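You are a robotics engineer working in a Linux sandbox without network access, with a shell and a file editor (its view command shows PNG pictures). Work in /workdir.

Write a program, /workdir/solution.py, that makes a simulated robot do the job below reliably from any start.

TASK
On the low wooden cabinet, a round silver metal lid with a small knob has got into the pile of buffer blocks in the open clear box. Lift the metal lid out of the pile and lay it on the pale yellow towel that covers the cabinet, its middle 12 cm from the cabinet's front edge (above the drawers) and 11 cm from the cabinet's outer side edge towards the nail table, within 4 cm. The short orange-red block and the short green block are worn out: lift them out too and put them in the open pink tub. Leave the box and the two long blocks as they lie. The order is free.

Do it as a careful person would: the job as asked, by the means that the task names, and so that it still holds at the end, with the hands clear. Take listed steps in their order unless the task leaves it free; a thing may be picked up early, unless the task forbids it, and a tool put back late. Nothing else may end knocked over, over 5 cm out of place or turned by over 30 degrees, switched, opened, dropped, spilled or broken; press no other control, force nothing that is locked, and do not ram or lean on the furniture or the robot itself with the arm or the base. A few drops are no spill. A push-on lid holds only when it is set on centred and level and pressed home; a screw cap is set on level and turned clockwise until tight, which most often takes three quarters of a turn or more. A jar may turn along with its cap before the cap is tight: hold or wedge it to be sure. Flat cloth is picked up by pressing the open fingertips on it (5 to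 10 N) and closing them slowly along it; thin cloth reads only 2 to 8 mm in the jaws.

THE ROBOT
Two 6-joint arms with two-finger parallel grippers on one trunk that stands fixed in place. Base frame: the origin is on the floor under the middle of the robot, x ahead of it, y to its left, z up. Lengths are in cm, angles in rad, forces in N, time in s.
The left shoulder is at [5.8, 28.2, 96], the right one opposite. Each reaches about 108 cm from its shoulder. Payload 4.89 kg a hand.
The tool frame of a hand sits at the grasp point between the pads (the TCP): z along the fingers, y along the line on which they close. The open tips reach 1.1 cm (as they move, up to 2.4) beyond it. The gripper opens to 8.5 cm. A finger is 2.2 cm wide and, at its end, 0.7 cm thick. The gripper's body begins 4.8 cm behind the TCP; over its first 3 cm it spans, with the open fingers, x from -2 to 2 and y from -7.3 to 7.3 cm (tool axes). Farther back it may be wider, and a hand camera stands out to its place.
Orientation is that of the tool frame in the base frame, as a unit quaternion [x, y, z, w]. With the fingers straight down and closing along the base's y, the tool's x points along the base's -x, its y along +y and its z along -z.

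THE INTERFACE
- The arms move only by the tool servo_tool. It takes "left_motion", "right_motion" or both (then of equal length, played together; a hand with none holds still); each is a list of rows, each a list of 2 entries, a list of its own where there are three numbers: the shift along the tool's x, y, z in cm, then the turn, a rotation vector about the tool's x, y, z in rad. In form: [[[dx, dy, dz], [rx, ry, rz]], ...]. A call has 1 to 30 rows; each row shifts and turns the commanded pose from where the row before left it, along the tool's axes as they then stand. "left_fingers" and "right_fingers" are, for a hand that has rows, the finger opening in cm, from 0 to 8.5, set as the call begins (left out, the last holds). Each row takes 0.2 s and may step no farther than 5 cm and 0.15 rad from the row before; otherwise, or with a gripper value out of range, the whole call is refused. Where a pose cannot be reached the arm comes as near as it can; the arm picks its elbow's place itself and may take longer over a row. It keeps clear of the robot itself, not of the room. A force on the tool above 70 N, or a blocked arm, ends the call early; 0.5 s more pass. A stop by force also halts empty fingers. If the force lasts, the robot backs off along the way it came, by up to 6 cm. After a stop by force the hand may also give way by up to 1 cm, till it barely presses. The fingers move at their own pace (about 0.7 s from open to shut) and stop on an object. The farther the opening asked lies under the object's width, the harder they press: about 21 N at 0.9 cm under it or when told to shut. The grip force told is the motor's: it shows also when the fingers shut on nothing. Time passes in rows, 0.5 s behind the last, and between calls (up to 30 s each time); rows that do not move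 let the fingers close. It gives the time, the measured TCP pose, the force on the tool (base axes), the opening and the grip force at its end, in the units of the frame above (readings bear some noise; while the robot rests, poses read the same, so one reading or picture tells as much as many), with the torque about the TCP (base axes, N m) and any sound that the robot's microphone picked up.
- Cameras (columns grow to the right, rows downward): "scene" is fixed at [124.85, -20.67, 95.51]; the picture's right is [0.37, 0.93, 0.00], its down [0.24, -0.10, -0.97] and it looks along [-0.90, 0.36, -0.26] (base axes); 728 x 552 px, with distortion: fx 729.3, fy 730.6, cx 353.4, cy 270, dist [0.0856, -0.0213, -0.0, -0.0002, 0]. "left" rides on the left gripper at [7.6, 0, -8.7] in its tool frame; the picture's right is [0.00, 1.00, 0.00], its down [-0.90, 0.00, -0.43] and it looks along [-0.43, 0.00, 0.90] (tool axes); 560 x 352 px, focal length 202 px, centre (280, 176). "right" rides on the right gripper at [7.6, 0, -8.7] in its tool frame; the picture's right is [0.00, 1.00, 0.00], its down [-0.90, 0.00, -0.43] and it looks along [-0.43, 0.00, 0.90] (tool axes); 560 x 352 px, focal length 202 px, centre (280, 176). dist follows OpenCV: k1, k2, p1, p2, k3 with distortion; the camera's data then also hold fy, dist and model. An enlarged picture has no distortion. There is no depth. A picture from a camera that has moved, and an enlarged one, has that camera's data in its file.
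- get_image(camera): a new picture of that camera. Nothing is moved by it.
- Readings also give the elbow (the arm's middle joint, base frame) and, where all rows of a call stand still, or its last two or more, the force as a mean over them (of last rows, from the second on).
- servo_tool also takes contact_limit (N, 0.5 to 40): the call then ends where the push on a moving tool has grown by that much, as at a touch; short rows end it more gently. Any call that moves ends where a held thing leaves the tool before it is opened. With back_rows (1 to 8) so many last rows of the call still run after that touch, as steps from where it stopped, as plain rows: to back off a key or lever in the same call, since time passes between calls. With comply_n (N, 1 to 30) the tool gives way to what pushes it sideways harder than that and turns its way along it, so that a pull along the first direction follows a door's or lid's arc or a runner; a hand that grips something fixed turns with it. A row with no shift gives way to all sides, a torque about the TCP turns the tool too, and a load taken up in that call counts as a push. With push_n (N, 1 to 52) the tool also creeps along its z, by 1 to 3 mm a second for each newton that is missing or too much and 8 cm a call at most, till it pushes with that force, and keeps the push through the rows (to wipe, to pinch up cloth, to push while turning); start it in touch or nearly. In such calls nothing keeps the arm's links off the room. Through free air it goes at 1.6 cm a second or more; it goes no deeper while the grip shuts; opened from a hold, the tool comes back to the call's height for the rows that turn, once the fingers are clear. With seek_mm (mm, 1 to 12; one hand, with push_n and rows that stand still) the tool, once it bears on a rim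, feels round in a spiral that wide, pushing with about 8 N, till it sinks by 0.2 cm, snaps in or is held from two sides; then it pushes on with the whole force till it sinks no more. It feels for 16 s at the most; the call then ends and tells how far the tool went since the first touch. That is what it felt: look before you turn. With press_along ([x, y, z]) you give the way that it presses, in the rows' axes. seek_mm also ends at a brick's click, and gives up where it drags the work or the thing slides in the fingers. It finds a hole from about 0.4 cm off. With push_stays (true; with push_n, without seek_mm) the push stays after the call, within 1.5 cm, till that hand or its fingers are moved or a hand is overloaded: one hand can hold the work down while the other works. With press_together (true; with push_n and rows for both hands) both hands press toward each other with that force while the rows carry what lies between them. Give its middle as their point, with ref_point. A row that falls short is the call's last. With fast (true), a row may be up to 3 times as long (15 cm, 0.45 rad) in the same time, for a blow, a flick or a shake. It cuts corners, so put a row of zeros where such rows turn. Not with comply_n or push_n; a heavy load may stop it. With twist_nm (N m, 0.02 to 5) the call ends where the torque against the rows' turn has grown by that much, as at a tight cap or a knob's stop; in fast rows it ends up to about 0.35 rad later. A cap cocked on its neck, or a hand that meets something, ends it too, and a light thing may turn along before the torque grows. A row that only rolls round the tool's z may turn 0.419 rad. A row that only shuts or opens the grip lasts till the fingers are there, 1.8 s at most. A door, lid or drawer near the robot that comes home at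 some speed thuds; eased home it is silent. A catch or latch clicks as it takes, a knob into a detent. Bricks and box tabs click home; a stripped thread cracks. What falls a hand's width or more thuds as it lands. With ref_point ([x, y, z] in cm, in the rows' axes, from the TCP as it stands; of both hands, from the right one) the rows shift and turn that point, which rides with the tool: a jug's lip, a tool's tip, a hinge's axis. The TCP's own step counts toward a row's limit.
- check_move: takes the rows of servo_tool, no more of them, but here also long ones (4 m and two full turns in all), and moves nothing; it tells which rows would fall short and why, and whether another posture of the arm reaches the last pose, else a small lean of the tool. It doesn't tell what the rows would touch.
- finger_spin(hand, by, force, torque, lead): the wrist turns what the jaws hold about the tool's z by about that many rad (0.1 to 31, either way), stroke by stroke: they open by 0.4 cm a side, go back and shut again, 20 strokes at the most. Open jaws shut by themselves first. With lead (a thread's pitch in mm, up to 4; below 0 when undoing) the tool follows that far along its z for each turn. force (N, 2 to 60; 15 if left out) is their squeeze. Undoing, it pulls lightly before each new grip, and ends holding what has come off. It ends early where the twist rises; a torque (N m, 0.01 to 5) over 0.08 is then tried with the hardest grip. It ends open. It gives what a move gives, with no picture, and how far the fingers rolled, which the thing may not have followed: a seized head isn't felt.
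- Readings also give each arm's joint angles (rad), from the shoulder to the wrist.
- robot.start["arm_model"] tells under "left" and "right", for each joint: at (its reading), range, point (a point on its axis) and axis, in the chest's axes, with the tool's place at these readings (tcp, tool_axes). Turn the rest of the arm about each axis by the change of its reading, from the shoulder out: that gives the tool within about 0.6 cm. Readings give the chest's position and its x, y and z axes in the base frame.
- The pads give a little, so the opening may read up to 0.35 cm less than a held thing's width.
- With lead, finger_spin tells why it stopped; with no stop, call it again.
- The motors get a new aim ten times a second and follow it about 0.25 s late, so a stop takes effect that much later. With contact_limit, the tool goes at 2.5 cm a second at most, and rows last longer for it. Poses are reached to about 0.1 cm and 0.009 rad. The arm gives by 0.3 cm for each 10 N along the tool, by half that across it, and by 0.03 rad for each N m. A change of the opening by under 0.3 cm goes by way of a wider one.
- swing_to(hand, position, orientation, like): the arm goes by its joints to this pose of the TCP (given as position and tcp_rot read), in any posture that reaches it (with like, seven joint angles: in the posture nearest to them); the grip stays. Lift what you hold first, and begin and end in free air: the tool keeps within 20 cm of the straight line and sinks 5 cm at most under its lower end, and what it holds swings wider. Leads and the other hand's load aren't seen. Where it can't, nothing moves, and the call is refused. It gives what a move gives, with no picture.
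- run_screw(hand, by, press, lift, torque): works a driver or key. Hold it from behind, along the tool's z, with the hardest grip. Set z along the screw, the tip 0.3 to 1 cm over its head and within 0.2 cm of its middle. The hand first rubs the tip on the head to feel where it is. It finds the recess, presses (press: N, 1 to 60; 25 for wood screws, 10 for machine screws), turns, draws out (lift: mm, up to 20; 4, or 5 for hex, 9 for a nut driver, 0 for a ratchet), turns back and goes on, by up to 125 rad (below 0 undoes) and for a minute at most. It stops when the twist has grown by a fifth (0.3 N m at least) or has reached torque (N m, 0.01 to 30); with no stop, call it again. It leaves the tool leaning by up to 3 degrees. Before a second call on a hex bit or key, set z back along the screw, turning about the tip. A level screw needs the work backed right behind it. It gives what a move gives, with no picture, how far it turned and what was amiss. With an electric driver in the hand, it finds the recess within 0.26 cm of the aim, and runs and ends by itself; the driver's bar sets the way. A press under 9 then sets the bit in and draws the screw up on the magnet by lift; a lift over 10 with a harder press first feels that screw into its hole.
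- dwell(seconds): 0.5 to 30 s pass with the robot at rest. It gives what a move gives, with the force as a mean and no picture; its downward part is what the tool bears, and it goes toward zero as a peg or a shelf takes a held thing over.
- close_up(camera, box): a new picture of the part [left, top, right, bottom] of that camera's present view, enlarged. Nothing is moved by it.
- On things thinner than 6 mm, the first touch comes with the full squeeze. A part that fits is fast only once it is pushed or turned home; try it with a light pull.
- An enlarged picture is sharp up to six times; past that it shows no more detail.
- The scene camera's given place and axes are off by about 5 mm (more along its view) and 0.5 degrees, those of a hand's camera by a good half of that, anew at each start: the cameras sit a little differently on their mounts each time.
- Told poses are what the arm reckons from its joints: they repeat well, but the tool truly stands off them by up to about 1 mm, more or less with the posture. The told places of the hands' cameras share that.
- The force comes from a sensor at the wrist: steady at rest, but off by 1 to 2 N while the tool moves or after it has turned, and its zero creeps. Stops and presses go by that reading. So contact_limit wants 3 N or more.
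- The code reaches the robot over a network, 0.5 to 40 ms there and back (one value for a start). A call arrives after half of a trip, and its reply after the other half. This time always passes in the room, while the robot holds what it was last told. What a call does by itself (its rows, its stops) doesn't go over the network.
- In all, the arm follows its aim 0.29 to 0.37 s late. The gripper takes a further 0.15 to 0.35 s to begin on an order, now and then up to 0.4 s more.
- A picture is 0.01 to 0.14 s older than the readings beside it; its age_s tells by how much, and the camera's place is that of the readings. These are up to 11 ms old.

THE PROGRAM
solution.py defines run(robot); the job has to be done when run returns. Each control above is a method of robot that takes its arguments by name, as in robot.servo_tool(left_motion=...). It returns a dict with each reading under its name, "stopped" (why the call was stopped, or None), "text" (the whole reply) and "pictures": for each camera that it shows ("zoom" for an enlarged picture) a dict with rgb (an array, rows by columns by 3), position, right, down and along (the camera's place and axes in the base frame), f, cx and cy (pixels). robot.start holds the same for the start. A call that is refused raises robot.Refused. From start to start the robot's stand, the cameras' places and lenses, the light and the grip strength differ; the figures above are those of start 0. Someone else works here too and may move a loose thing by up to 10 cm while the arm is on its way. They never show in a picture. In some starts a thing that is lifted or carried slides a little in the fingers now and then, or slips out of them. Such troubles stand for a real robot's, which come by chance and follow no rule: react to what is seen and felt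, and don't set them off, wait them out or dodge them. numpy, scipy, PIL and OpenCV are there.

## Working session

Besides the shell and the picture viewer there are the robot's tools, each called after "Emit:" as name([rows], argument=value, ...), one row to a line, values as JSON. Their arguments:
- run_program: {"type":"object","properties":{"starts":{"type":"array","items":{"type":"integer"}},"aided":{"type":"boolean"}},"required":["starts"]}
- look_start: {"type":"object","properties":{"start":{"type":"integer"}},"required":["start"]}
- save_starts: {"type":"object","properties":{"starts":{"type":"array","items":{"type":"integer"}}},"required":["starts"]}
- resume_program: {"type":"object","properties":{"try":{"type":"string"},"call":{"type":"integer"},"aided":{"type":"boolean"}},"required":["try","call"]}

Start 0 reads:
time_s: 0.0
left_position: [71.07, 27.69, 92.88]
left_tcp_rot: [0.0, 1.0, 0.0, -0.001]
left_contact_force: [0.0, 0.0, 0.0]
left_moment: [0.0, 0.0, 0.0]
left_grip_width: 8.52
left_finger_force: 0.2
left_joint angles: [0.014, 0.483, 0.0, 1.524, 2.005, 1.571, 0.014]
left_elbow: [25.68, 40.99, 133.61]
right_position: [53.48, -16.8, 95.43]
right_tcp_rot: [0.0, 1.0, 0.0, 0.0]
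right_contact_force: [0.0, 0.0, 0.0]
right_moment: [0.0, 0.0, 0.0]
right_grip_width: 8.52
right_finger_force: 0.1
right_joint angles: [0.236, 0.175, 0.0, 1.88, 2.054, 1.571, 0.236]
right_elbow: [13.0, -39.6, 137.9]
chest position: [-0.02, 0.0, 95.99]
chest axes: [[1.0, 0.0, 0.0], [0.0, 1.0, 0.0], [0.0, 0.0, 1.0]]
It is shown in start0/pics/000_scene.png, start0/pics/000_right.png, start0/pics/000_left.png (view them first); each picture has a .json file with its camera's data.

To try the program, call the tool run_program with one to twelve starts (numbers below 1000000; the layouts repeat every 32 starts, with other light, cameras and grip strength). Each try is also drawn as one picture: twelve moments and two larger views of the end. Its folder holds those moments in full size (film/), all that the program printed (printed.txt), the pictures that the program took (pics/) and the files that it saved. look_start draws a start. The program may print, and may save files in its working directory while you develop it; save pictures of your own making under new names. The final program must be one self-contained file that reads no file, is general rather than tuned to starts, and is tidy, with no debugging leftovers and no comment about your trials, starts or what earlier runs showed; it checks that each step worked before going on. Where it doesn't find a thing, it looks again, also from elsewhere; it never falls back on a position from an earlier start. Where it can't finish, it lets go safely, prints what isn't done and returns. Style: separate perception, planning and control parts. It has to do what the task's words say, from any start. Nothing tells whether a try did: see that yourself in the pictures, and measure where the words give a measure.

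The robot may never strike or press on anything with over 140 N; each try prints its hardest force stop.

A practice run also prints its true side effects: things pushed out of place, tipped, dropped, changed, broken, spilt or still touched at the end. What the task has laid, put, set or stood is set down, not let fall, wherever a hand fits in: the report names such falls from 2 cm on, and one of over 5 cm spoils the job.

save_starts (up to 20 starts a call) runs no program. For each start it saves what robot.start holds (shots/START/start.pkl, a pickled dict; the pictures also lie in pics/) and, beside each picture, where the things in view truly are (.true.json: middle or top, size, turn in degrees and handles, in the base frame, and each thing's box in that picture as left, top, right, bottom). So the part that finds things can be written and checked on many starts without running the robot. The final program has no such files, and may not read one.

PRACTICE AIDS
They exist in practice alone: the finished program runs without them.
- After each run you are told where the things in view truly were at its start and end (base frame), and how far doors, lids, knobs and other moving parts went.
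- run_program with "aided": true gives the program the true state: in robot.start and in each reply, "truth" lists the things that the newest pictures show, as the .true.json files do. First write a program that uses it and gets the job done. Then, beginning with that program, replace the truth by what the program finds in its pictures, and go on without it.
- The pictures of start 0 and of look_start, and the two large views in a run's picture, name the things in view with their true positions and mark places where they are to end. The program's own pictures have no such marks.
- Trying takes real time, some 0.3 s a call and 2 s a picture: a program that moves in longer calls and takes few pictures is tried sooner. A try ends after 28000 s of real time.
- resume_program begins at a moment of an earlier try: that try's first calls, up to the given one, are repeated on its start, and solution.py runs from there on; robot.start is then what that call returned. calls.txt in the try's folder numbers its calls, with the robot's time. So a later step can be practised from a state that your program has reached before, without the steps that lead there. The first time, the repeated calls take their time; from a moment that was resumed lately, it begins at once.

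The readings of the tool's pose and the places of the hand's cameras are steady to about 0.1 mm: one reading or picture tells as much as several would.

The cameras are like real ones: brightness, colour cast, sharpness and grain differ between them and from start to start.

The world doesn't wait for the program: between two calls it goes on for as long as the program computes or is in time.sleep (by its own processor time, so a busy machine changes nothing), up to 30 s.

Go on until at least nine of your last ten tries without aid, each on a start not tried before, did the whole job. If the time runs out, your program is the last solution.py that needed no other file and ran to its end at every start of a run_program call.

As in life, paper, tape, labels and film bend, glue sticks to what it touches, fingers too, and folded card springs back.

```bash
cd /workdir; ls -laR . | head -50; for f in start0/pics/*.json; do echo $f; cat $f; echo; done; nproc; python3 -V; pip list 2>/dev/null
```

```text
.:
total 16
drwxr-xr-x  4 agent agent 4096 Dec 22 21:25 .
drwxr-xr-x 22 root  root  4096 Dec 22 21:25 ..
drwxr-xr-x  2 agent agent 4096 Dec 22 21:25 pics
drwxr-xr-x  3 agent agent 4096 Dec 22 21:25 start0

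./pics:
total 8
drwxr-xr-x 2 agent agent 4096 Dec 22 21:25 .
drwxr-xr-x 4 agent agent 4096 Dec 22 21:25 ..

./start0:
total 12
drwxr-xr-x 3 agent agent 4096 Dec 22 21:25 .
drwxr-xr-x 4 agent agent 4096 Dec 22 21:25 ..
drwxr-xr-x 2 agent agent 4096 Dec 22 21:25 pics

./start0/pics:
total 1092
drwxr-xr-x 2 agent agent   4096 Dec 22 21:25 .
drwxr-xr-x 3 agent agent   4096 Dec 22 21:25 ..
-rw-r--r-- 1 agent agent    190 Jan  1  1970 000_left.json
-rw-r--r-- 1 agent agent 262844 Jan  1  1970 000_left.png
-rw-r--r-- 1 agent agent    196 Jan  1  1970 000_right.json
-rw-r--r-- 1 agent agent 290959 Jan  1  1970 000_right.png
-rw-r--r-- 1 agent agent    273 Jan  1  1970 000_scene.json
-rw-r--r-- 1 agent agent 534257 Jan  1  1970 000_scene.png
start0/pics/000_left.json
{"position": [63.48, 27.75, 101.51], "right": [0.0006, 1.0, -0.0014], "down": [0.9022, 0.0, 0.4311], "along": [0.4311, -0.0015, -0.9022], "f": 201.7, "cx": 280.0, "cy": 176.0, "age_s": 0.08}
start0/pics/000_right.json
{"position": [45.86, -16.72, 104.15], "right": [0.0012, 1.0, -0.0019], "down": [0.9018, -0.0003, 0.4323], "along": [0.4323, -0.0022, -0.9018], "f": 201.7, "cx": 280.0, "cy": 176.0, "age_s": 0.088}
start0/pics/000_scene.json
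{"position": [124.85, -20.67, 95.51], "right": [0.3721, 0.9282, 0.0], "down": [0.2407, -0.0965, -0.9658], "along": [-0.8964, 0.3594, -0.2593], "f": 729.3, "cx": 353.4, "cy": 270.0, "fy": 730.6, "dist": [0.0856, -0.0213, -0.0, -0.0002, 0], "model": "radial", "age_s": 0.088}
2
Python 3.13.15
```

View /workdir/start0/pics/000_scene.png

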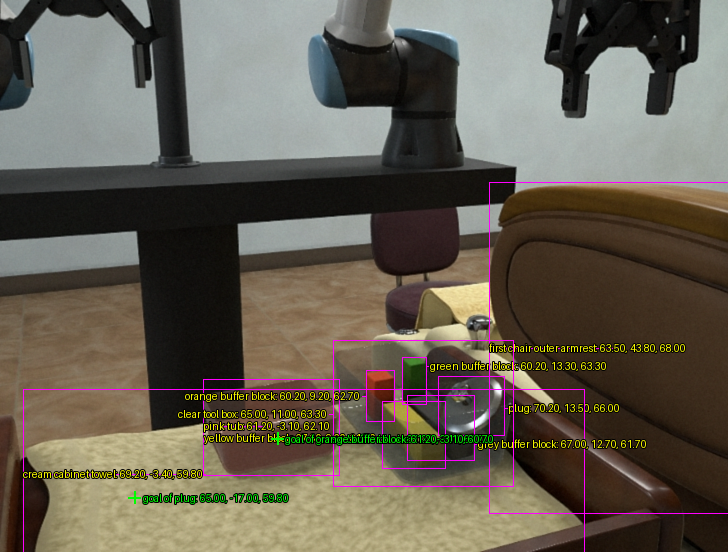

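View /workdir/start0/pics/000_right.png

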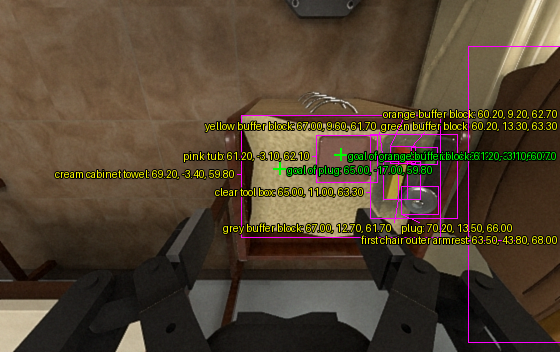

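View /workdir/start0/pics/000_left.png

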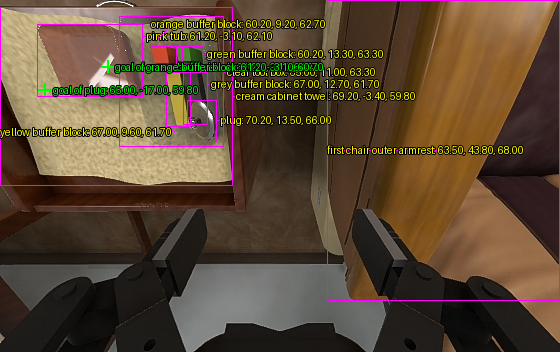

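Emit:
save_starts(starts=[0,1,2,3,4,5,6,7,8,9,10,11,12,13,14,15,16,17,18,19])

```text
shots/0: start.pkl, pics/000_scene.true.json, pics/000_right.true.json, pics/000_left.true.json
shots/1: start.pkl, pics/000_scene.true.json, pics/000_right.true.json, pics/000_left.true.json
shots/2: start.pkl, pics/000_scene.true.json, pics/000_right.true.json, pics/000_left.true.json
shots/3: start.pkl, pics/000_scene.true.json, pics/000_right.true.json, pics/000_left.true.json
shots/4: start.pkl, pics/000_scene.true.json, pics/000_right.true.json, pics/000_left.true.json
shots/5: start.pkl, pics/000_scene.true.json, pics/000_right.true.json, pics/000_left.true.json
shots/6: start.pkl, pics/000_scene.true.json, pics/000_right.true.json, pics/000_left.true.json
shots/7: start.pkl, pics/000_scene.true.json, pics/000_right.true.json, pics/000_left.true.json
shots/8: start.pkl, pics/000_scene.true.json, pics/000_right.true.json, pics/000_left.true.json
shots/9: start.pkl, pics/000_scene.true.json, pics/000_right.true.json, pics/000_left.true.json
shots/10: start.pkl, pics/000_scene.true.json, pics/000_right.true.json, pics/000_left.true.json
shots/11: start.pkl, pics/000_scene.true.json, pics/000_right.true.json, pics/000_left.true.json
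shots/12: start.pkl, pics/000_scene.true.json, pics/000_right.true.json, pics/000_left.true.json
shots/13: start.pkl, pics/000_scene.true.json, pics/000_right.true.json, pics/000_left.true.json
shots/14: start.pkl, pics/000_scene.true.json, pics/000_right.true.json, pics/000_left.true.json
shots/15: start.pkl, pics/000_scene.true.json, pics/000_right.true.json, pics/000_left.true.json
shots/16: start.pkl, pics/000_scene.true.json, pics/000_right.true.json, pics/000_left.true.json
shots/17: start.pkl, pics/000_scene.true.json, pics/000_right.true.json, pics/000_left.true.json
shots/18: start.pkl, pics/000_scene.true.json, pics/000_right.true.json, pics/000_left.true.json
shots/19: start.pkl, pics/000_scene.true.json, pics/000_right.true.json, pics/000_left.true.json
```

Emit:
save_starts(starts=[20,21,22,23,24,25,26,27,28,29,30,31])

```text
shots/20: start.pkl, pics/000_scene.true.json, pics/000_right.true.json, pics/000_left.true.json
shots/21: start.pkl, pics/000_scene.true.json, pics/000_right.true.json, pics/000_left.true.json
shots/22: start.pkl, pics/000_scene.true.json, pics/000_right.true.json, pics/000_left.true.json
shots/23: start.pkl, pics/000_scene.true.json, pics/000_right.true.json, pics/000_left.true.json
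shots/24: start.pkl, pics/000_scene.true.json, pics/000_right.true.json, pics/000_left.true.json
shots/25: start.pkl, pics/000_scene.true.json, pics/000_right.true.json, pics/000_left.true.json
shots/26: start.pkl, pics/000_scene.true.json, pics/000_right.true.json, pics/000_left.true.json
shots/27: start.pkl, pics/000_scene.true.json, pics/000_right.true.json, pics/000_left.true.json
shots/28: start.pkl, pics/000_scene.true.json, pics/000_right.true.json, pics/000_left.true.json
shots/29: start.pkl, pics/000_scene.true.json, pics/000_right.true.json, pics/000_left.true.json
shots/30: start.pkl, pics/000_scene.true.json, pics/000_right.true.json, pics/000_left.true.json
shots/31: start.pkl, pics/000_scene.true.json, pics/000_right.true.json, pics/000_left.true.json
```

```bash
cd /workdir; ls shots/0 shots/0/pics; cat shots/0/pics/000_scene.true.json; echo; cat shots/0/pics/000_right.true.json; echo; python3 -c "
import pickle
d=pickle.load(open('shots/0/start.pkl','rb'))
for k,v in d.items():
    if k=='pictures':
        for c,p in v.items(): print(c,{a:(b if a!='rgb' else b.shape) for a,b in p.items()})
    else: print(k,repr(v))
"
```

```text
shots/0:
pics
start.pkl

shots/0/pics:
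000_left.json
000_left.png
000_left.true.json
000_right.json
000_right.png
000_right.true.json
000_scene.json
000_scene.png
000_scene.true.json
{"time_s": 0.0, "things": [{"name": "plug", "centre": [70.2, 13.5, 66.0], "size": [6.8, 6.8, 2.7], "yaw": 1.0, "tilt": 37, "foot_top_z": [62.9, 69.2], "handles": [[70.2, 13.0, 66.8]], "box": [438, 376, 504, 435]}, {"name": "cream cabinet towel", "centre": [69.2, -3.4, 59.8], "corners": [[54.4, 17.3, 59.8], [52.7, -25.2, 59.8], [82.7, -25.5, 60.1], [84.3, 16.7, 59.8]], "top_z": 60.1, "own_corners": [[52.7, -25.2, 59.8], [82.7, -25.5, 60.1], [84.3, 16.7, 59.8], [54.4, 17.3, 59.8]], "lies_open": 1.0, "box": [23, 389, 584, 559]}, {"name": "green buffer block", "centre": [60.2, 13.3, 63.3], "size": [2.0, 2.0, 5.6], "yaw": 0.0, "tilt": 0, "foot_top_z": [60.4, 66.1], "box": [402, 357, 426, 404]}, {"name": "pink tub", "centre": [61.2, -3.1, 62.1], "size": [10.0, 11.5, 4.2], "yaw": 0.0, "tilt": 0, "foot_top_z": [60.0, 64.3], "box": [203, 379, 339, 475]}, {"name": "orange buffer block", "centre": [60.2, 9.2, 62.7], "size": [2.4, 2.4, 4.6], "yaw": 0.0, "tilt": 0, "foot_top_z": [60.4, 65.0], "box": [366, 370, 394, 421]}, {"name": "first chair outer armrest", "centre": [63.5, 43.8, 68.0], "handles": [[38.0, 43.8, 77.5]], "moves": "turns", "axis": [0.0, 1.0, 0.0], "pivot": [90.0, 39.5, 70.0], "now": -0.0, "shut_open": [0.0, 100.0], "box": [489, 182, 736, 513]}, {"name": "grey buffer block", "centre": [67.0, 12.7, 61.7], "size": [9.0, 2.5, 2.5], "yaw": 1.0, "tilt": 1, "foot_top_z": [60.4, 63.0], "box": [407, 395, 474, 460]}, {"name": "clear tool box", "centre": [65.0, 11.0, 63.3], "size": [18.5, 11.8, 6.6], "yaw": 0.0, "tilt": 0, "foot_top_z": [60.0, 66.7], "box": [333, 340, 513, 486]}, {"name": "yellow buffer block", "centre": [67.0, 9.6, 61.7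], "size": [9.0, 2.5, 2.5], "yaw": 0.0, "tilt": 0, "foot_top_z": [60.4, 62.9], "box": [382, 401, 445, 468]}]}
{"time_s": 0.0, "things": [{"name": "plug", "centre": [70.2, 13.5, 66.0], "size": [6.8, 6.8, 2.7], "yaw": 1.0, "tilt": 37, "foot_top_z": [62.9, 69.2], "handles": [[70.2, 13.0, 66.8]], "box": [401, 186, 438, 214]}, {"name": "cream cabinet towel", "centre": [69.2, -3.4, 59.8], "corners": [[54.4, 17.3, 59.8], [52.7, -25.2, 59.8], [82.7, -25.5, 60.1], [84.3, 16.7, 59.8]], "top_z": 60.1, "own_corners": [[52.7, -25.2, 59.8], [82.7, -25.5, 60.1], [84.3, 16.7, 59.8], [54.4, 17.3, 59.8]], "lies_open": 1.0, "box": [241, 115, 440, 237]}, {"name": "green buffer block", "centre": [60.2, 13.3, 63.3], "size": [2.0, 2.0, 5.6], "yaw": 0.0, "tilt": 0, "foot_top_z": [60.4, 66.1], "box": [411, 147, 437, 164]}, {"name": "pink tub", "centre": [61.2, -3.1, 62.1], "size": [10.0, 11.5, 4.2], "yaw": 0.0, "tilt": 0, "foot_top_z": [60.0, 64.3], "box": [316, 135, 377, 182]}, {"name": "orange buffer block", "centre": [60.2, 9.2, 62.7], "size": [2.4, 2.4, 4.6], "yaw": 0.0, "tilt": 0, "foot_top_z": [60.4, 65.0], "box": [390, 146, 415, 163]}, {"name": "first chair outer armrest", "centre": [63.5, 43.8, 68.0], "handles": [[38.0, 43.8, 77.5]], "moves": "turns", "axis": [0.0, 1.0, 0.0], "pivot": [90.0, 39.5, 70.0], "now": -0.0, "shut_open": [0.0, 100.0], "box": [468, 46, 560, 342]}, {"name": "grey buffer block", "centre": [67.0, 12.7, 61.7], "size": [9.0, 2.5, 2.5], "yaw": 1.0, "tilt": 1, "foot_top_z": [60.4, 63.0], "box": [398, 161, 420, 199]}, {"name": "clear tool box", "centre": [65.0, 11.0, 63.3], "size": [18.5, 11.8, 6.6], "yaw": 0.0, "tilt": 0, "foot_top_z": [60.0, 66.7], "box": [370, 134, 457, 218]}, {"name": "yellow buffer block", "centre": [67.0, 9.6, 61.7], "size": [9.0, 2.5, 2.5], "yaw":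 0.0, "tilt": 0, "foot_top_z": [60.4, 62.9], "box": [383, 161, 407, 199]}]}
stopped None
text 'time_s: 0.0\nleft_position: [71.07, 27.69, 92.88]\nleft_tcp_rot: [0.0, 1.0, 0.0, -0.001]\nleft_contact_force: [0.0, 0.0, 0.0]\nleft_moment: [0.0, 0.0, 0.0]\nleft_grip_width: 8.52\nleft_finger_force: 0.2\nleft_joint angles: [0.014, 0.483, 0.0, 1.524, 2.005, 1.571, 0.014]\nleft_elbow: [25.68, 40.99, 133.61]\nright_position: [53.48, -16.8, 95.43]\nright_tcp_rot: [0.0, 1.0, 0.0, 0.0]\nright_contact_force: [0.0, 0.0, 0.0]\nright_moment: [0.0, 0.0, 0.0]\nright_grip_width: 8.52\nright_finger_force: 0.1\nright_joint angles: [0.236, 0.175, 0.0, 1.88, 2.054, 1.571, 0.236]\nright_elbow: [13.0, -39.6, 137.9]\nchest position: [-0.02, 0.0, 95.99]\nchest axes: [[1.0, 0.0, 0.0], [0.0, 1.0, 0.0], [0.0, 0.0, 1.0]]'
time_s 0.0
left_position [71.07, 27.69, 92.88]
left_tcp_rot [0.0, 1.0, 0.0, -0.001]
left_contact_force [0.0, 0.0, 0.0]
left_moment [0.0, 0.0, 0.0]
left_grip_width 8.52
left_finger_force 0.2
left_joint angles [0.014, 0.483, 0.0, 1.524, 2.005, 1.571, 0.014]
left_elbow [25.68, 40.99, 133.61]
right_position [53.48, -16.8, 95.43]
right_tcp_rot [0.0, 1.0, 0.0, 0.0]
right_contact_force [0.0, 0.0, 0.0]
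right_moment [0.0, 0.0, 0.0]
right_grip_width 8.52
right_finger_force 0.1
right_joint angles [0.236, 0.175, 0.0, 1.88, 2.054, 1.571, 0.236]
right_elbow [13.0, -39.6, 137.9]
chest position [-0.02, 0.0, 95.99]
chest axes [[1.0, 0.0, 0.0], [0.0, 1.0, 0.0], [0.0, 0.0, 1.0]]
scene {'position': array([124.85, -20.67,  95.51]), 'right': array([0.3721, 0.9282, 0.    ]), 'down': array([ 0.2407, -0.0965, -0.9658]), 'along': array([-0.8964,  0.3594, -0.2593]), 'f': 729.3, 'cx': 353.4, 'cy': 270.0, 'fy': 730.6, 'dist': array([ 0.0856, -0.0213, -0.    , -0.0002,  0.    ]), 'model': 'radial', 'age_s': 0.088, 'rgb': (552, 728, 3)}
right {'position': array([ 45.86, -16.72, 104.15]), 'right': array([ 0.0012,  1.    , -0.0019]), 'down': array([ 9.018e-01, -3.000e-04,  4.323e-01]), 'along': array([ 0.4323, -0.0022, -0.9018]), 'f': 201.7, 'cx': 280.0, 'cy': 176.0, 'age_s': 0.088, 'rgb': (352, 560, 3)}
left {'position': array([ 63.48,  27.75, 101.51]), 'right': array([ 6.0e-04,  1.0e+00, -1.4e-03]), 'down': array([0.9022, 0.    , 0.4311]), 'along': array([ 0.4311, -0.0015, -0.9022]), 'f': 201.7, 'cx': 280.0, 'cy': 176.0, 'age_s': 0.08, 'rgb': (352, 560, 3)}
arm_model {'left': {'at': [0.01431, 0.48346, 0.0, 1.52315, 2.00538, 1.57132, 0.01449], 'range': [[-2.96706, 2.96706], [-1.65806, 1.95477], [0.0, 0.0], [0.03491, 2.86234], [-1.15192, 4.76475], [-2.96706, 2.96706], [-3.05433, 3.05433]], 'point': [[6.0, 42.0, 0.0], [5.8, 28.2, 0.0], [5.8, 28.2, 0.0], [25.74, 41.02, 37.63], [61.28, 40.51, 21.08], [61.09, 27.81, 21.08], [71.08, 27.68, 11.06]], 'axis': [[0.0, 0.0, -1.0], [0.0142, 0.9999, 0.0], [0.0, 0.0, 0.0], [0.0142, 0.9999, 0.0], [-0.0142, -0.9999, 0.0], [0.9999, -0.0142, -0.0013], [0.0013, -0.0005, 1.0]], 'slides': [False, False, False, False, False, False, False], 'tcp': [71.06, 27.68, -3.14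], 'tool_axes': [[-1.0, -0.0002, 0.0013], [-0.0002, 1.0, 0.0005], [-0.0013, 0.0005, -1.0]]}, 'right': {'at': [0.23632, 0.17453, 0.0, 1.88007, 2.05443, 1.5708, 0.23649], 'range': [[-2.96706, 2.96706], [-1.65806, 1.95477], [0.0, 0.0], [0.03491, 2.86234], [-1.15192, 4.76475], [-2.96706, 2.96706], [-3.05433, 3.05433]], 'point': [[6.0, -42.0, 0.0], [2.77, -28.58, 0.0], [2.77, -28.58, 0.0], [13.01, -39.59, 41.85], [46.75, -31.46, 23.62], [43.78, -19.12, 23.62], [53.5, -16.78, 13.62]], 'axis': [[0.0, 0.0, 1.0], [-0.2342, 0.9722, 0.0], [0.0, 0.0, 0.0], [-0.2342, 0.9722, 0.0], [0.2342, -0.9722, 0.0], [-0.9722, -0.2342, 0.0002], [-0.0002, -0.0001, -1.0]], 'slides': [False, False, False, False, False, False, False], 'tcp': [53.49, -16.78, -0.59], 'tool_axes': [[-1.0, 0.0001, 0.0002], [0.0001, 1.0, -0.0001], [-0.0002, -0.0001, -1.0]]}}
```

```bash
cd /workdir; cat > summ.py <<'E'
import pickle,json,numpy as np
for s in range(32):
    d=pickle.load(open(f'shots/{s}/start.pkl','rb'))
    T={}
    for c in ['scene','left','right']:
        for t in json.load(open(f'shots/{s}/pics/000_{c}.true.json'))['things']: T[t['name']]=t
    print('==',s,'L',d['left_position'],d['left_tcp_rot'],'R',d['right_position'],'chest',d['chest position'],'cam',d['pictures']['scene']['position'])
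    for n,t in sorted(T.items()):
        print('   ',n[:14].ljust(14),t['centre'],t.get('size',''),t.get('yaw',''),t.get('tilt',''),t.get('foot_top_z',''),t.get('handles',''),t.get('corners',''))
E
python3 summ.py | head -170
```

```text
== 0 L [71.07, 27.69, 92.88] [0.0, 1.0, 0.0, -0.001] R [53.48, -16.8, 95.43] chest [-0.02, 0.0, 95.99] cam [124.85 -20.67  95.51]
    clear tool box [65.0, 11.0, 63.3] [18.5, 11.8, 6.6] 0.0 0 [60.0, 66.7]  
    cream cabinet  [69.2, -3.4, 59.8]      [[54.4, 17.3, 59.8], [52.7, -25.2, 59.8], [82.7, -25.5, 60.1], [84.3, 16.7, 59.8]]
    first chair ou [63.5, 43.8, 68.0]     [[38.0, 43.8, 77.5]] 
    green buffer b [60.2, 13.3, 63.3] [2.0, 2.0, 5.6] 0.0 0 [60.4, 66.1]  
    grey buffer bl [67.0, 12.7, 61.7] [9.0, 2.5, 2.5] 1.0 1 [60.4, 63.0]  
    orange buffer  [60.2, 9.2, 62.7] [2.4, 2.4, 4.6] 0.0 0 [60.4, 65.0]  
    pink tub       [61.2, -3.1, 62.1] [10.0, 11.5, 4.2] 0.0 0 [60.0, 64.3]  
    plug           [70.2, 13.5, 66.0] [6.8, 6.8, 2.7] 1.0 37 [62.9, 69.2] [[70.2, 13.0, 66.8]] 
    yellow buffer  [67.0, 9.6, 61.7] [9.0, 2.5, 2.5] 0.0 0 [60.4, 62.9]  
== 1 L [70.77, 29.77, 88.33] [0.0, 1.0, 0.0, 0.0] R [68.44, -20.11, 92.33] chest [-0.01, 0.01, 96.02] cam [114.6  -34.52 100.41]
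    clear tool box [60.0, 11.0, 63.3] [18.5, 11.8, 6.6] 0.0 0 [60.0, 66.7]  
    cream cabinet  [64.2, -3.4, 59.8]      [[49.4, 17.3, 59.8], [47.7, -25.2, 59.8], [77.7, -25.5, 60.1], [79.3, 16.7, 59.8]]
    first chair ou [58.5, 43.8, 68.0]     [[33.0, 43.8, 77.5]] 
    green buffer b [55.2, 13.3, 63.3] [2.0, 2.0, 5.6] 0.0 0 [60.4, 66.1]  
    grey buffer bl [62.0, 12.7, 61.7] [9.0, 2.5, 2.5] 1.0 1 [60.4, 63.0]  
    orange buffer  [55.2, 9.2, 62.7] [2.4, 2.4, 4.6] 0.0 0 [60.4, 65.0]  
    pink tub       [56.2, -3.1, 62.1] [10.0, 11.5, 4.2] 0.0 0 [60.0, 64.3]  
    plug           [65.2, 13.5, 66.0] [6.8, 6.8, 2.7] 1.0 37 [62.9, 69.2] [[65.2, 13.0, 66.8]] 
    yellow buffer  [62.0, 9.6, 61.7] [9.0, 2.5, 2.5] 0.0 0 [60.4, 62.9]  
== 2 L [62.17, 33.94, 85.59] [0.0, 1.0, -0.001, 0.0] R [56.57, -21.75, 94.24] chest [-0.02, -0.01, 95.99] cam [116.98 -35.47  94.66]
    clear tool box [65.0, 16.0, 63.3] [18.5, 11.8, 6.6] 0.0 0 [60.0, 66.7]  
    cream cabinet  [69.2, 1.6, 59.8]      [[54.4, 22.3, 59.8], [52.7, -20.2, 59.8], [82.7, -20.5, 60.1], [84.3, 21.7, 59.8]]
    first chair ou [63.5, 48.8, 68.0]     [[38.0, 48.8, 77.5]] 
    green buffer b [60.2, 18.3, 63.3] [2.0, 2.0, 5.6] 0.0 0 [60.4, 66.1]  
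    grey buffer bl [67.0, 17.7, 61.7] [9.0, 2.5, 2.5] 1.0 1 [60.4, 63.0]  
    orange buffer  [60.2, 14.2, 62.7] [2.4, 2.4, 4.6] 0.0 0 [60.4, 65.0]  
    pink tub       [61.2, 1.9, 62.1] [10.0, 11.5, 4.2] 0.0 0 [60.0, 64.3]  
    plug           [70.2, 18.5, 66.0] [6.8, 6.8, 2.7] 1.0 37 [62.9, 69.2] [[70.2, 18.0, 66.8]] 
    yellow buffer  [67.0, 14.6, 61.7] [9.0, 2.5, 2.5] 0.0 0 [60.4, 62.9]  
== 3 L [65.01, 41.17, 86.51] [0.0, 1.0, 0.0, 0.0] R [69.53, -23.39, 94.29] chest [-0.01, -0.01, 96.02] cam [132.01  20.93  99.6 ]
    clear tool box [60.0, 16.0, 63.3] [18.5, 11.8, 6.6] 0.0 0 [60.0, 66.7]  
    cream cabinet  [64.2, 1.6, 59.8]      [[49.4, 22.3, 59.8], [47.7, -20.2, 59.8], [77.7, -20.5, 60.1], [79.3, 21.7, 59.8]]
    first chair ou [58.5, 48.8, 68.0]     [[33.0, 48.8, 77.5]] 
    green buffer b [55.2, 18.3, 63.3] [2.0, 2.0, 5.6] 0.0 0 [60.4, 66.1]  
    grey buffer bl [62.0, 17.7, 61.7] [9.0, 2.5, 2.5] 1.0 1 [60.4, 63.0]  
    orange buffer  [55.2, 14.2, 62.7] [2.4, 2.4, 4.6] 0.0 0 [60.4, 65.0]  
    pink tub       [56.2, 1.9, 62.1] [10.0, 11.5, 4.2] 0.0 0 [60.0, 64.3]  
    plug           [65.2, 18.5, 66.0] [6.8, 6.8, 2.7] 1.0 37 [62.9, 69.2] [[65.2, 18.0, 66.8]] 
    yellow buffer  [62.0, 14.6, 61.7] [9.0, 2.5, 2.5] 0.0 0 [60.4, 62.9]  
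== 4 L [62.46, 37.13, 92.48] [0.0, 1.0, 0.0, 0.0] R [57.73, -16.27, 89.9] chest [0.0, -0.0, 96.01] cam [119.69 -29.66  98.44]
    clear tool box [70.0, 16.0, 63.3] [18.5, 11.8, 6.6] 0.0 0 [60.0, 66.7]  
    cream cabinet  [74.2, 1.6, 59.8]      [[59.4, 22.3, 59.8], [57.7, -20.2, 59.8], [87.7, -20.5, 60.1], [89.3, 21.7, 59.8]]
    first chair ou [68.5, 48.8, 68.0]     [[43.0, 48.8, 77.5]] 
    green buffer b [65.2, 18.3, 63.3] [2.0, 2.0, 5.6] 0.0 0 [60.4, 66.1]  
    grey buffer bl [72.0, 17.7, 61.7] [9.0, 2.5, 2.5] 1.0 1 [60.4, 63.0]  
    orange buffer  [65.2, 14.2, 62.7] [2.4, 2.4, 4.6] 0.0 0 [60.4, 65.0]  
    pink tub       [66.2, 1.9, 62.1] [10.0, 11.5, 4.2] 0.0 0 [60.0, 64.3]  
    plug           [75.2, 18.5, 66.0] [6.8, 6.8, 2.7] 1.0 37 [62.9, 69.2] [[75.2, 18.0, 66.8]] 
    yellow buffer  [72.0, 14.6, 61.7] [9.0, 2.5, 2.5] 0.0 0 [60.4, 62.9]  
== 5 L [59.2, 26.78, 88.56] [-0.001, 1.0, 0.0, 0.0] R [54.75, -25.73, 94.47] chest [0.0, -0.01, 95.99] cam [105.55 -53.67 104.6 ]
    clear tool box [70.0, 11.0, 63.3] [18.5, 11.8, 6.6] 0.0 0 [60.0, 66.7]  
    cream cabinet  [74.2, -3.4, 59.8]      [[59.4, 17.3, 59.8], [57.7, -25.2, 59.8], [87.7, -25.5, 60.1], [89.3, 16.7, 59.8]]
    first chair ou [68.5, 43.8, 68.0]     [[43.0, 43.8, 77.5]] 
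    green buffer b [65.2, 13.3, 63.3] [2.0, 2.0, 5.6] 0.0 0 [60.4, 66.1]  
    grey buffer bl [72.0, 12.7, 61.7] [9.0, 2.5, 2.5] 1.0 1 [60.4, 63.0]  
    orange buffer  [65.2, 9.2, 62.7] [2.4, 2.4, 4.6] 0.0 0 [60.4, 65.0]  
    pink tub       [66.2, -3.1, 62.1] [10.0, 11.5, 4.2] 0.0 0 [60.0, 64.3]  
    plug           [75.2, 13.5, 66.0] [6.8, 6.8, 2.7] 1.0 37 [62.9, 69.2] [[75.2, 13.0, 66.8]] 
    yellow buffer  [72.0, 9.6, 61.7] [9.0, 2.5, 2.5] 0.0 0 [60.4, 62.9]  
== 6 L [55.11, 24.7, 95.75] [-0.001, 1.0, 0.0, 0.0] R [56.84, -28.88, 87.71] chest [0.01, -0.0, 96.0] cam [120.14  30.19 100.71]
    clear tool box [65.0, 6.0, 63.3] [18.5, 11.8, 6.6] 0.0 0 [60.0, 66.7]  
    cream cabinet  [69.2, -8.4, 59.8]      [[54.4, 12.3, 59.8], [52.7, -30.2, 59.8], [82.7, -30.5, 60.1], [84.3, 11.7, 59.8]]
    first cabinet  [66.1, -8.7, 49.8]     [[50.2, -8.7, 51.7]] 
    first chair ou [63.5, 38.8, 68.0]     [[38.0, 38.8, 77.5]] 
    green buffer b [60.2, 8.3, 63.3] [2.0, 2.0, 5.6] 0.0 0 [60.4, 66.1]  
    grey buffer bl [67.0, 7.7, 61.7] [9.0, 2.5, 2.5] 1.0 1 [60.4, 63.0]  
    orange buffer  [60.2, 4.2, 62.7] [2.4, 2.4, 4.6] 0.0 0 [60.4, 65.0]  
    pink tub       [61.2, -8.1, 62.1] [10.0, 11.5, 4.2] 0.0 0 [60.0, 64.3]  
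    plug           [70.2, 8.5, 66.0] [6.8, 6.8, 2.7] 1.0 37 [62.9, 69.2] [[70.2, 8.0, 66.8]] 
    yellow buffer  [67.0, 4.6, 61.7] [9.0, 2.5, 2.5] 0.0 0 [60.4, 62.9]  
== 7 L [72.47, 28.45, 87.15] [0.0, 1.0, 0.0, 0.0] R [56.02, -30.36, 86.81] chest [-0.02, -0.01, 96.01] cam [129.41  -0.69 103.11]
    clear tool box [60.0, 6.0, 63.3] [18.5, 11.8, 6.6] 0.0 0 [60.0, 66.7]  
    cream cabinet  [64.2, -8.4, 59.8]      [[49.4, 12.3, 59.8], [47.7, -30.2, 59.8], [77.7, -30.5, 60.1], [79.3, 11.7, 59.8]]
    first cabinet  [61.1, -8.7, 49.8]     [[45.2, -8.7, 51.7]] 
    first chair ou [58.5, 38.8, 68.0]     [[33.0, 38.8, 77.5]] 
    green buffer b [55.2, 8.3, 63.3] [2.0, 2.0, 5.6] 0.0 0 [60.4, 66.1]  
    grey buffer bl [62.0, 7.7, 61.7] [9.0, 2.5, 2.5] 1.0 1 [60.4, 63.0]  
    orange buffer  [55.2, 4.2, 62.7] [2.4, 2.4, 4.6] 0.0 0 [60.4, 65.0]  
    pink tub       [56.2, -8.1, 62.1] [10.0, 11.5, 4.2] 0.0 0 [60.0, 64.3]  
    plug           [65.2, 8.5, 66.0] [6.8, 6.8, 2.7] 1.0 37 [62.9, 69.2] [[65.2, 8.0, 66.8]] 
    yellow buffer  [62.0, 4.6, 61.7] [9.0, 2.5, 2.5] 0.0 0 [60.4, 62.9]  
== 8 L [59.44, 24.5, 91.43] [0.0, 1.0, -0.001, 0.0] R [66.58, -25.92, 92.68] chest [0.0, 0.0, 95.99] cam [119.23  36.12  93.78]
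    clear tool box [65.0, 11.0, 63.3] [18.5, 11.8, 6.6] 0.0 0 [60.0, 66.7]  
    cream cabinet  [69.2, -3.4, 59.8]      [[54.4, 17.3, 59.8], [52.7, -25.2, 59.8], [82.7, -25.5, 60.1], [84.3, 16.7, 59.8]]
    first chair ou [63.5, 43.8, 68.0]     [[38.0, 43.8, 77.5]] 
    green buffer b [60.2, 13.3, 63.3] [2.0, 2.0, 5.6] 0.0 0 [60.4, 66.1]  
    grey buffer bl [67.0, 12.7, 61.7] [9.0, 2.5, 2.5] 1.0 1 [60.4, 63.0]  
    orange buffer  [60.2, 9.2, 62.7] [2.4, 2.4, 4.6] 0.0 0 [60.4, 65.0]  
    pink tub       [61.2, -3.1, 62.1] [10.0, 11.5, 4.2] 0.0 0 [60.0, 64.3]  
    plug           [70.2, 13.5, 66.0] [6.8, 6.8, 2.7] 1.0 37 [62.9, 69.2] [[70.2, 13.0, 66.8]] 
    yellow buffer  [67.0, 9.6, 61.7] [9.0, 2.5, 2.5] 0.0 0 [60.4, 62.9]  
== 9 L [57.25, 30.28, 94.19] [-0.001, 1.0, 0.0, 0.0] R [53.62, -16.07, 92.39] chest [0.0, -0.01, 96.01] cam [115.73 -14.63 106.9 ]
    clear tool box [60.0, 11.0, 63.3] [18.5, 11.8, 6.6] 0.0 0 [60.0, 66.7]  
    cream cabinet  [64.2, -3.4, 59.8]      [[49.4, 17.3, 59.8], [47.7, -25.2, 59.8], [77.7, -25.5, 60.1], [79.3, 16.7, 59.8]]
    first cabinet  [61.1, -3.7, 49.8]     [[45.2, -3.7, 51.7]] 
    first chair ou [58.5, 43.8, 68.0]     [[33.0, 43.8, 77.5]] 
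    green buffer b [55.2, 13.3, 63.3] [2.0, 2.0, 5.6] 0.0 0 [60.4, 66.1]  
    grey buffer bl [62.0, 12.7, 61.7] [9.0, 2.5, 2.5] 1.0 1 [60.4, 63.0]  
    orange buffer  [55.2, 9.2, 62.7] [2.4, 2.4, 4.6] 0.0 0 [60.4, 65.0]  
    pink tub       [56.2, -3.1, 62.1] [10.0, 11.5, 4.2] 0.0 0 [60.0, 64.3]  
    plug           [65.2, 13.5, 66.0] [6.8, 6.8, 2.7] 1.0 37 [62.9, 69.2] [[65.2, 13.0, 66.8]] 
    yellow buffer  [62.0, 9.6, 61.7] [9.0, 2.5, 2.5] 0.0 0 [60.4, 62.9]  
== 10 L [55.08, 29.84, 90.9] [0.0, 1.0, 0.0, 0.0] R [67.71, -19.68, 88.79] chest [0.02, -0.0, 96.01] cam [115.99 -30.23 101.54]
    clear tool box [65.0, 16.0, 63.3] [18.5, 11.8, 6.6] 0.0 0 [60.0, 66.7]  
    cream cabinet  [69.2, 1.6, 59.8]      [[54.4, 22.3, 59.8], [52.7, -20.2, 59.8], [82.7, -20.5, 60.1], [84.3, 21.7, 59.8]]
    first cabinet  [66.1, 1.3, 49.8]     [[50.2, 1.3, 51.7]] 
    first chair ou [63.5, 48.8, 68.0]     [[38.0, 48.8, 77.5]] 
    green buffer b [60.2, 18.3, 63.3] [2.0, 2.0, 5.6] 0.0 0 [60.4, 66.1]  
    grey buffer bl [67.0, 17.7, 61.7] [9.0, 2.5, 2.5] 1.0 1 [60.4, 63.0]  
    orange buffer  [60.2, 14.2, 62.7] [2.4, 2.4, 4.6] 0.0 0 [60.4, 65.0]  
    pink tub       [61.2, 1.9, 62.1] [10.0, 11.5, 4.2] 0.0 0 [60.0, 64.3]  
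    plug           [70.2, 18.5, 66.0] [6.8, 6.8, 2.7] 1.0 37 [62.9, 69.2] [[70.2, 18.0, 66.8]] 
    yellow buffer  [67.0, 14.6, 61.7] [9.0, 2.5, 2.5] 0.0 0 [60.4, 62.9]  
== 11 L [57.45, 35.21, 95.18] [0.0, 1.0, 0.0, 0.0] R [58.64, -21.85, 87.93] chest [0.01, -0.01, 96.0] cam [121.67  17.05 108.19]
    clear tool box [60.0, 16.0, 63.3] [18.5, 11.8, 6.6] 0.0 0 [60.0, 66.7]  
    cream cabinet  [64.2, 1.6, 59.8]      [[49.4, 22.3, 59.8], [47.7, -20.2, 59.8], [77.7, -20.5, 60.1], [79.3, 21.7, 59.8]]
    first cabinet  [61.1, 1.3, 49.8]     [[45.2, 1.3, 51.7]] 
    first chair ou [58.5, 48.8, 68.0]     [[33.0, 48.8, 77.5]] 
    green buffer b [55.2, 18.3, 63.3] [2.0, 2.0, 5.6] 0.0 0 [60.4, 66.1]  
    grey buffer bl [62.0, 17.7, 61.7] [9.0, 2.5, 2.5] 1.0 1 [60.4, 63.0]  
    orange buffer  [55.2, 14.2, 62.7] [2.4, 2.4, 4.6] 0.0 0 [60.4, 65.0]  
    pink tub       [56.2, 1.9, 62.1] [10.0, 11.5, 4.2] 0.0 0 [60.0, 64.3]  
    plug           [65.2, 18.5, 66.0] [6.8, 6.8, 2.7] 1.0 37 [62.9, 69.2] [[65.2, 18.0, 66.8]] 
    yellow buffer  [62.0, 14.6, 61.7] [9.0, 2.5, 2.5] 0.0 0 [60.4, 62.9]  
== 12 L [59.52, 39.88, 87.88] [0.0, 1.0, 0.0, 0.001] R [64.7, -11.74, 88.21] chest [0.0, -0.02, 96.0] cam [ 91.21 -56.34  90.6 ]
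    clear tool box [70.0, 16.0, 63.3] [18.5, 11.8, 6.6] 0.0 0 [60.0, 66.7]  
    cream cabinet  [74.2, 1.6, 59.8]      [[59.4, 22.3, 59.8], [57.7, -20.2, 59.8], [87.7, -20.5, 60.1], [89.3, 21.7, 59.8]]
    first cabinet  [71.1, 1.3, 49.8]     [[55.2, 1.3, 51.7]] 
    first chair ou [68.5, 48.8, 68.0]     [[43.0, 48.8, 77.5]] 
    green buffer b [65.2, 18.3, 63.3] [2.0, 2.0, 5.6] 0.0 0 [60.4, 66.1]  
    grey buffer bl [72.0, 17.7, 61.7] [9.0, 2.5, 2.5] 1.0 1 [60.4, 63.0]  
    orange buffer  [65.2, 14.2, 62.7] [2.4, 2.4, 4.6] 0.0 0 [60.4, 65.0]  
    pink tub       [66.2, 1.9, 62.1] [10.0, 11.5, 4.2] 0.0 0 [60.0, 64.3]  
    plug           [75.2, 18.5, 66.0] [6.8, 6.8, 2.7] 1.0 37 [62.9, 69.2] [[75.2, 18.0, 66.8]] 
    yellow buffer  [72.0, 14.6, 61.7] [9.0, 2.5, 2.5] 0.0 0 [60.4, 62.9]  
== 13 L [65.82, 24.15, 91.34] [-0.002, 1.0, 0.0, 0.0] R [55.27, -24.5, 93.32] chest [-0.02, -0.0, 96.0] cam [117.25 -36.6  105.42]
    clear tool box [70.0, 11.0, 63.3] [18.5, 11.8, 6.6] 0.0 0 [60.0, 66.7]  
    cream cabinet  [74.2, -3.4, 59.8]      [[59.4, 17.3, 59.8], [57.7, -25.2, 59.8], [87.7, -25.5, 60.1], [89.3, 16.7, 59.8]]
    first chair ou [68.5, 43.8, 68.0]     [[43.0, 43.8, 77.5]] 
    green buffer b [65.2, 13.3, 63.3] [2.0, 2.0, 5.6] 0.0 0 [60.4, 66.1]  
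    grey buffer bl [72.0, 12.7, 61.7] [9.0, 2.5, 2.5] 1.0 1 [60.4, 63.0]  
    orange buffer  [65.2, 9.2, 62.7] [2.4, 2.4, 4.6] 0.0 0 [60.4, 65.0]  
    pink tub       [66.2, -3.1, 62.1] [10.0, 11.5, 4.2] 0.0 0 [60.0, 64.3]  
    plug           [75.2, 13.5, 66.0] [6.8, 6.8, 2.7] 1.0 37 [62.9, 69.2] [[75.2, 13.0, 66.8]] 
    yellow buffer  [72.0, 9.6, 61.7] [9.0, 2.5, 2.5] 0.0 0 [60.4, 62.9]  
== 14 L [57.37, 22.33, 90.7] [-0.002, 1.0, -0.001, 0.0] R [63.44, -27.07, 92.55] chest [-0.01, -0.02, 96.01] cam [124.99  15.53  94.11]
    clear tool box [65.0, 6.0, 63.3] [18.5, 11.8, 6.6] 0.0 0 [60.0, 66.7]  
    cream cabinet  [69.2, -8.4, 59.8]      [[54.4, 12.3, 59.8], [52.7, -30.2, 59.8], [82.7, -30.5, 60.1], [84.3, 11.7, 59.8]]
    first chair ou [63.5, 38.8, 68.0]     [[38.0, 38.8, 77.5]] 
    green buffer b [60.2, 8.3, 63.3] [2.0, 2.0, 5.6] 0.0 0 [60.4, 66.1]  
    grey buffer bl [67.0, 7.7, 61.7] [9.0, 2.5, 2.5] 1.0 1 [60.4, 63.0]  
    orange buffer  [60.2, 4.2, 62.7] [2.4, 2.4, 4.6] 0.0 0 [60.4, 65.0]  
    pink tub       [61.2, -8.1, 62.1] [10.0, 11.5, 4.2] 0.0 0 [60.0, 64.3]  
    plug           [70.2, 8.5, 66.0] [6.8, 6.8, 2.7] 1.0 37 [62.9, 69.2] [[70.2, 8.0, 66.8]] 
    yellow buffer  [67.0, 4.6, 61.7] [9.0, 2.5, 2.5] 0.0 0 [60.4, 62.9]  
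== 15 L [61.92, 26.58, 86.8] [-0.001, 1.0, 0.0, 0.001] R [69.33, -34.68, 94.38] chest [0.0, -0.01, 96.0] cam [132.38   2.8   93.6 ]
    clear tool box [60.0, 6.0, 63.3] [18.5, 11.8, 6.6] 0.0 0 [60.0, 66.7]  
    cream cabinet  [64.2, -8.4, 59.8]      [[49.4, 12.3, 59.8], [47.7, -30.2, 59.8], [77.7, -30.5, 60.1], [79.3, 11.7, 59.8]]
    first chair ou [58.5, 38.8, 68.0]     [[33.0, 38.8, 77.5]] 
    green buffer b [55.2, 8.3, 63.3] [2.0, 2.0, 5.6] 0.0 0 [60.4, 66.1]  
    grey buffer bl [62.0, 7.7, 61.7] [9.0, 2.5, 2.5] 1.0 1 [60.4, 63.0]  
    orange buffer  [55.2, 4.2, 62.7] [2.4, 2.4, 4.6] 0.0 0 [60.4, 65.0]  
    pink tub       [56.2, -8.1, 62.1] [10.0, 11.5, 4.2] 0.0 0 [60.0, 64.3]  
    plug           [65.2, 8.5, 66.0] [6.8, 6.8, 2.7] 1.0 37 [62.9, 69.2] [[65.2, 8.0, 66.8]] 
    yellow buffer  [62.0, 4.6, 61.7] [9.0, 2.5, 2.5] 0.0 0 [60.4, 62.9]  
== 16 L [59.7, 36.22, 91.13] [0.002, 1.0, 0.001, -0.001] R [56.23, -21.95, 96.17] chest [-0.0, -0.01, 96.0] cam [125.83 -21.49  95.39]
    clear tool box [65.0, 11.0, 63.3] [18.5, 11.8, 6.6] 0.0 0 [60.0, 66.7]  
    cream cabinet  [69.2, -3.4, 59.8]      [[54.4, 17.3, 59.8], [52.7, -25.2, 59.8], [82.7, -25.5, 60.1], [84.3, 16.7, 59.8]]
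    first chair ou [63.5, 43.8, 68.0]     [[38.0, 43.8, 77.5]] Traceback (most recent call last):
  File "/workdir/summ.py", line 9, in <module>
    print('   ',n[:14].ljust(14),t['centre'],t.get('size',''),t.get('yaw',''),t.get('tilt',''),t.get('foot_top_z',''),t.get('handles',''),t.get('corners',''))
    ~~~~~^^^^^^^^^^^^^^^^^^^^^^^^^^^^^^^^^^^^^^^^^^^^^^^^^^^^^^^^^^^^^^^^^^^^^^^^^^^^^^^^^^^^^^^^^^^^^^^^^^^^^^^^^^^^^^^^^^^^^^^^^^^^^^^^^^^^^^^^^^^^^^^^^^^^^
BrokenPipeError: [Errno 32] Broken pipe
```

```bash
cd /workdir; mkdir -p v; cat > mont.py <<'E'
import pickle,sys,numpy as np,cv2
def mont(ims,n):
    h=max(i.shape[0] for i in ims);w=max(i.shape[1] for i in ims)
    r=(len(ims)+n-1)//n
    o=np.zeros((h*r,w*n,3),np.uint8)
    for k,i in enumerate(ims): o[k//n*h:k//n*h+i.shape[0],k%n*w:k%n*w+i.shape[1]]=i
    return o
def save(n,im): cv2.imwrite(n,im[...,::-1])
if __name__=='__main__':
  for c in ['scene','right','left']:
    for b in range(2):
        ims=[]
        for s in range(b*16,b*16+16):
            im=pickle.load(open(f'shots/{s}/start.pkl','rb'))['pictures'][c]['rgb'].copy()
            im=cv2.resize(im,(480,int(480*im.shape[0]/im.shape[1])),interpolation=cv2.INTER_AREA)
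            cv2.putText(im,str(s),(5,20),0,0.7,(255,255,0),2);ims.append(im)
        save(f'v/m_{c}{b}.png',mont(ims,4))
E
python3 mont.py
```

```text
(no output)
```

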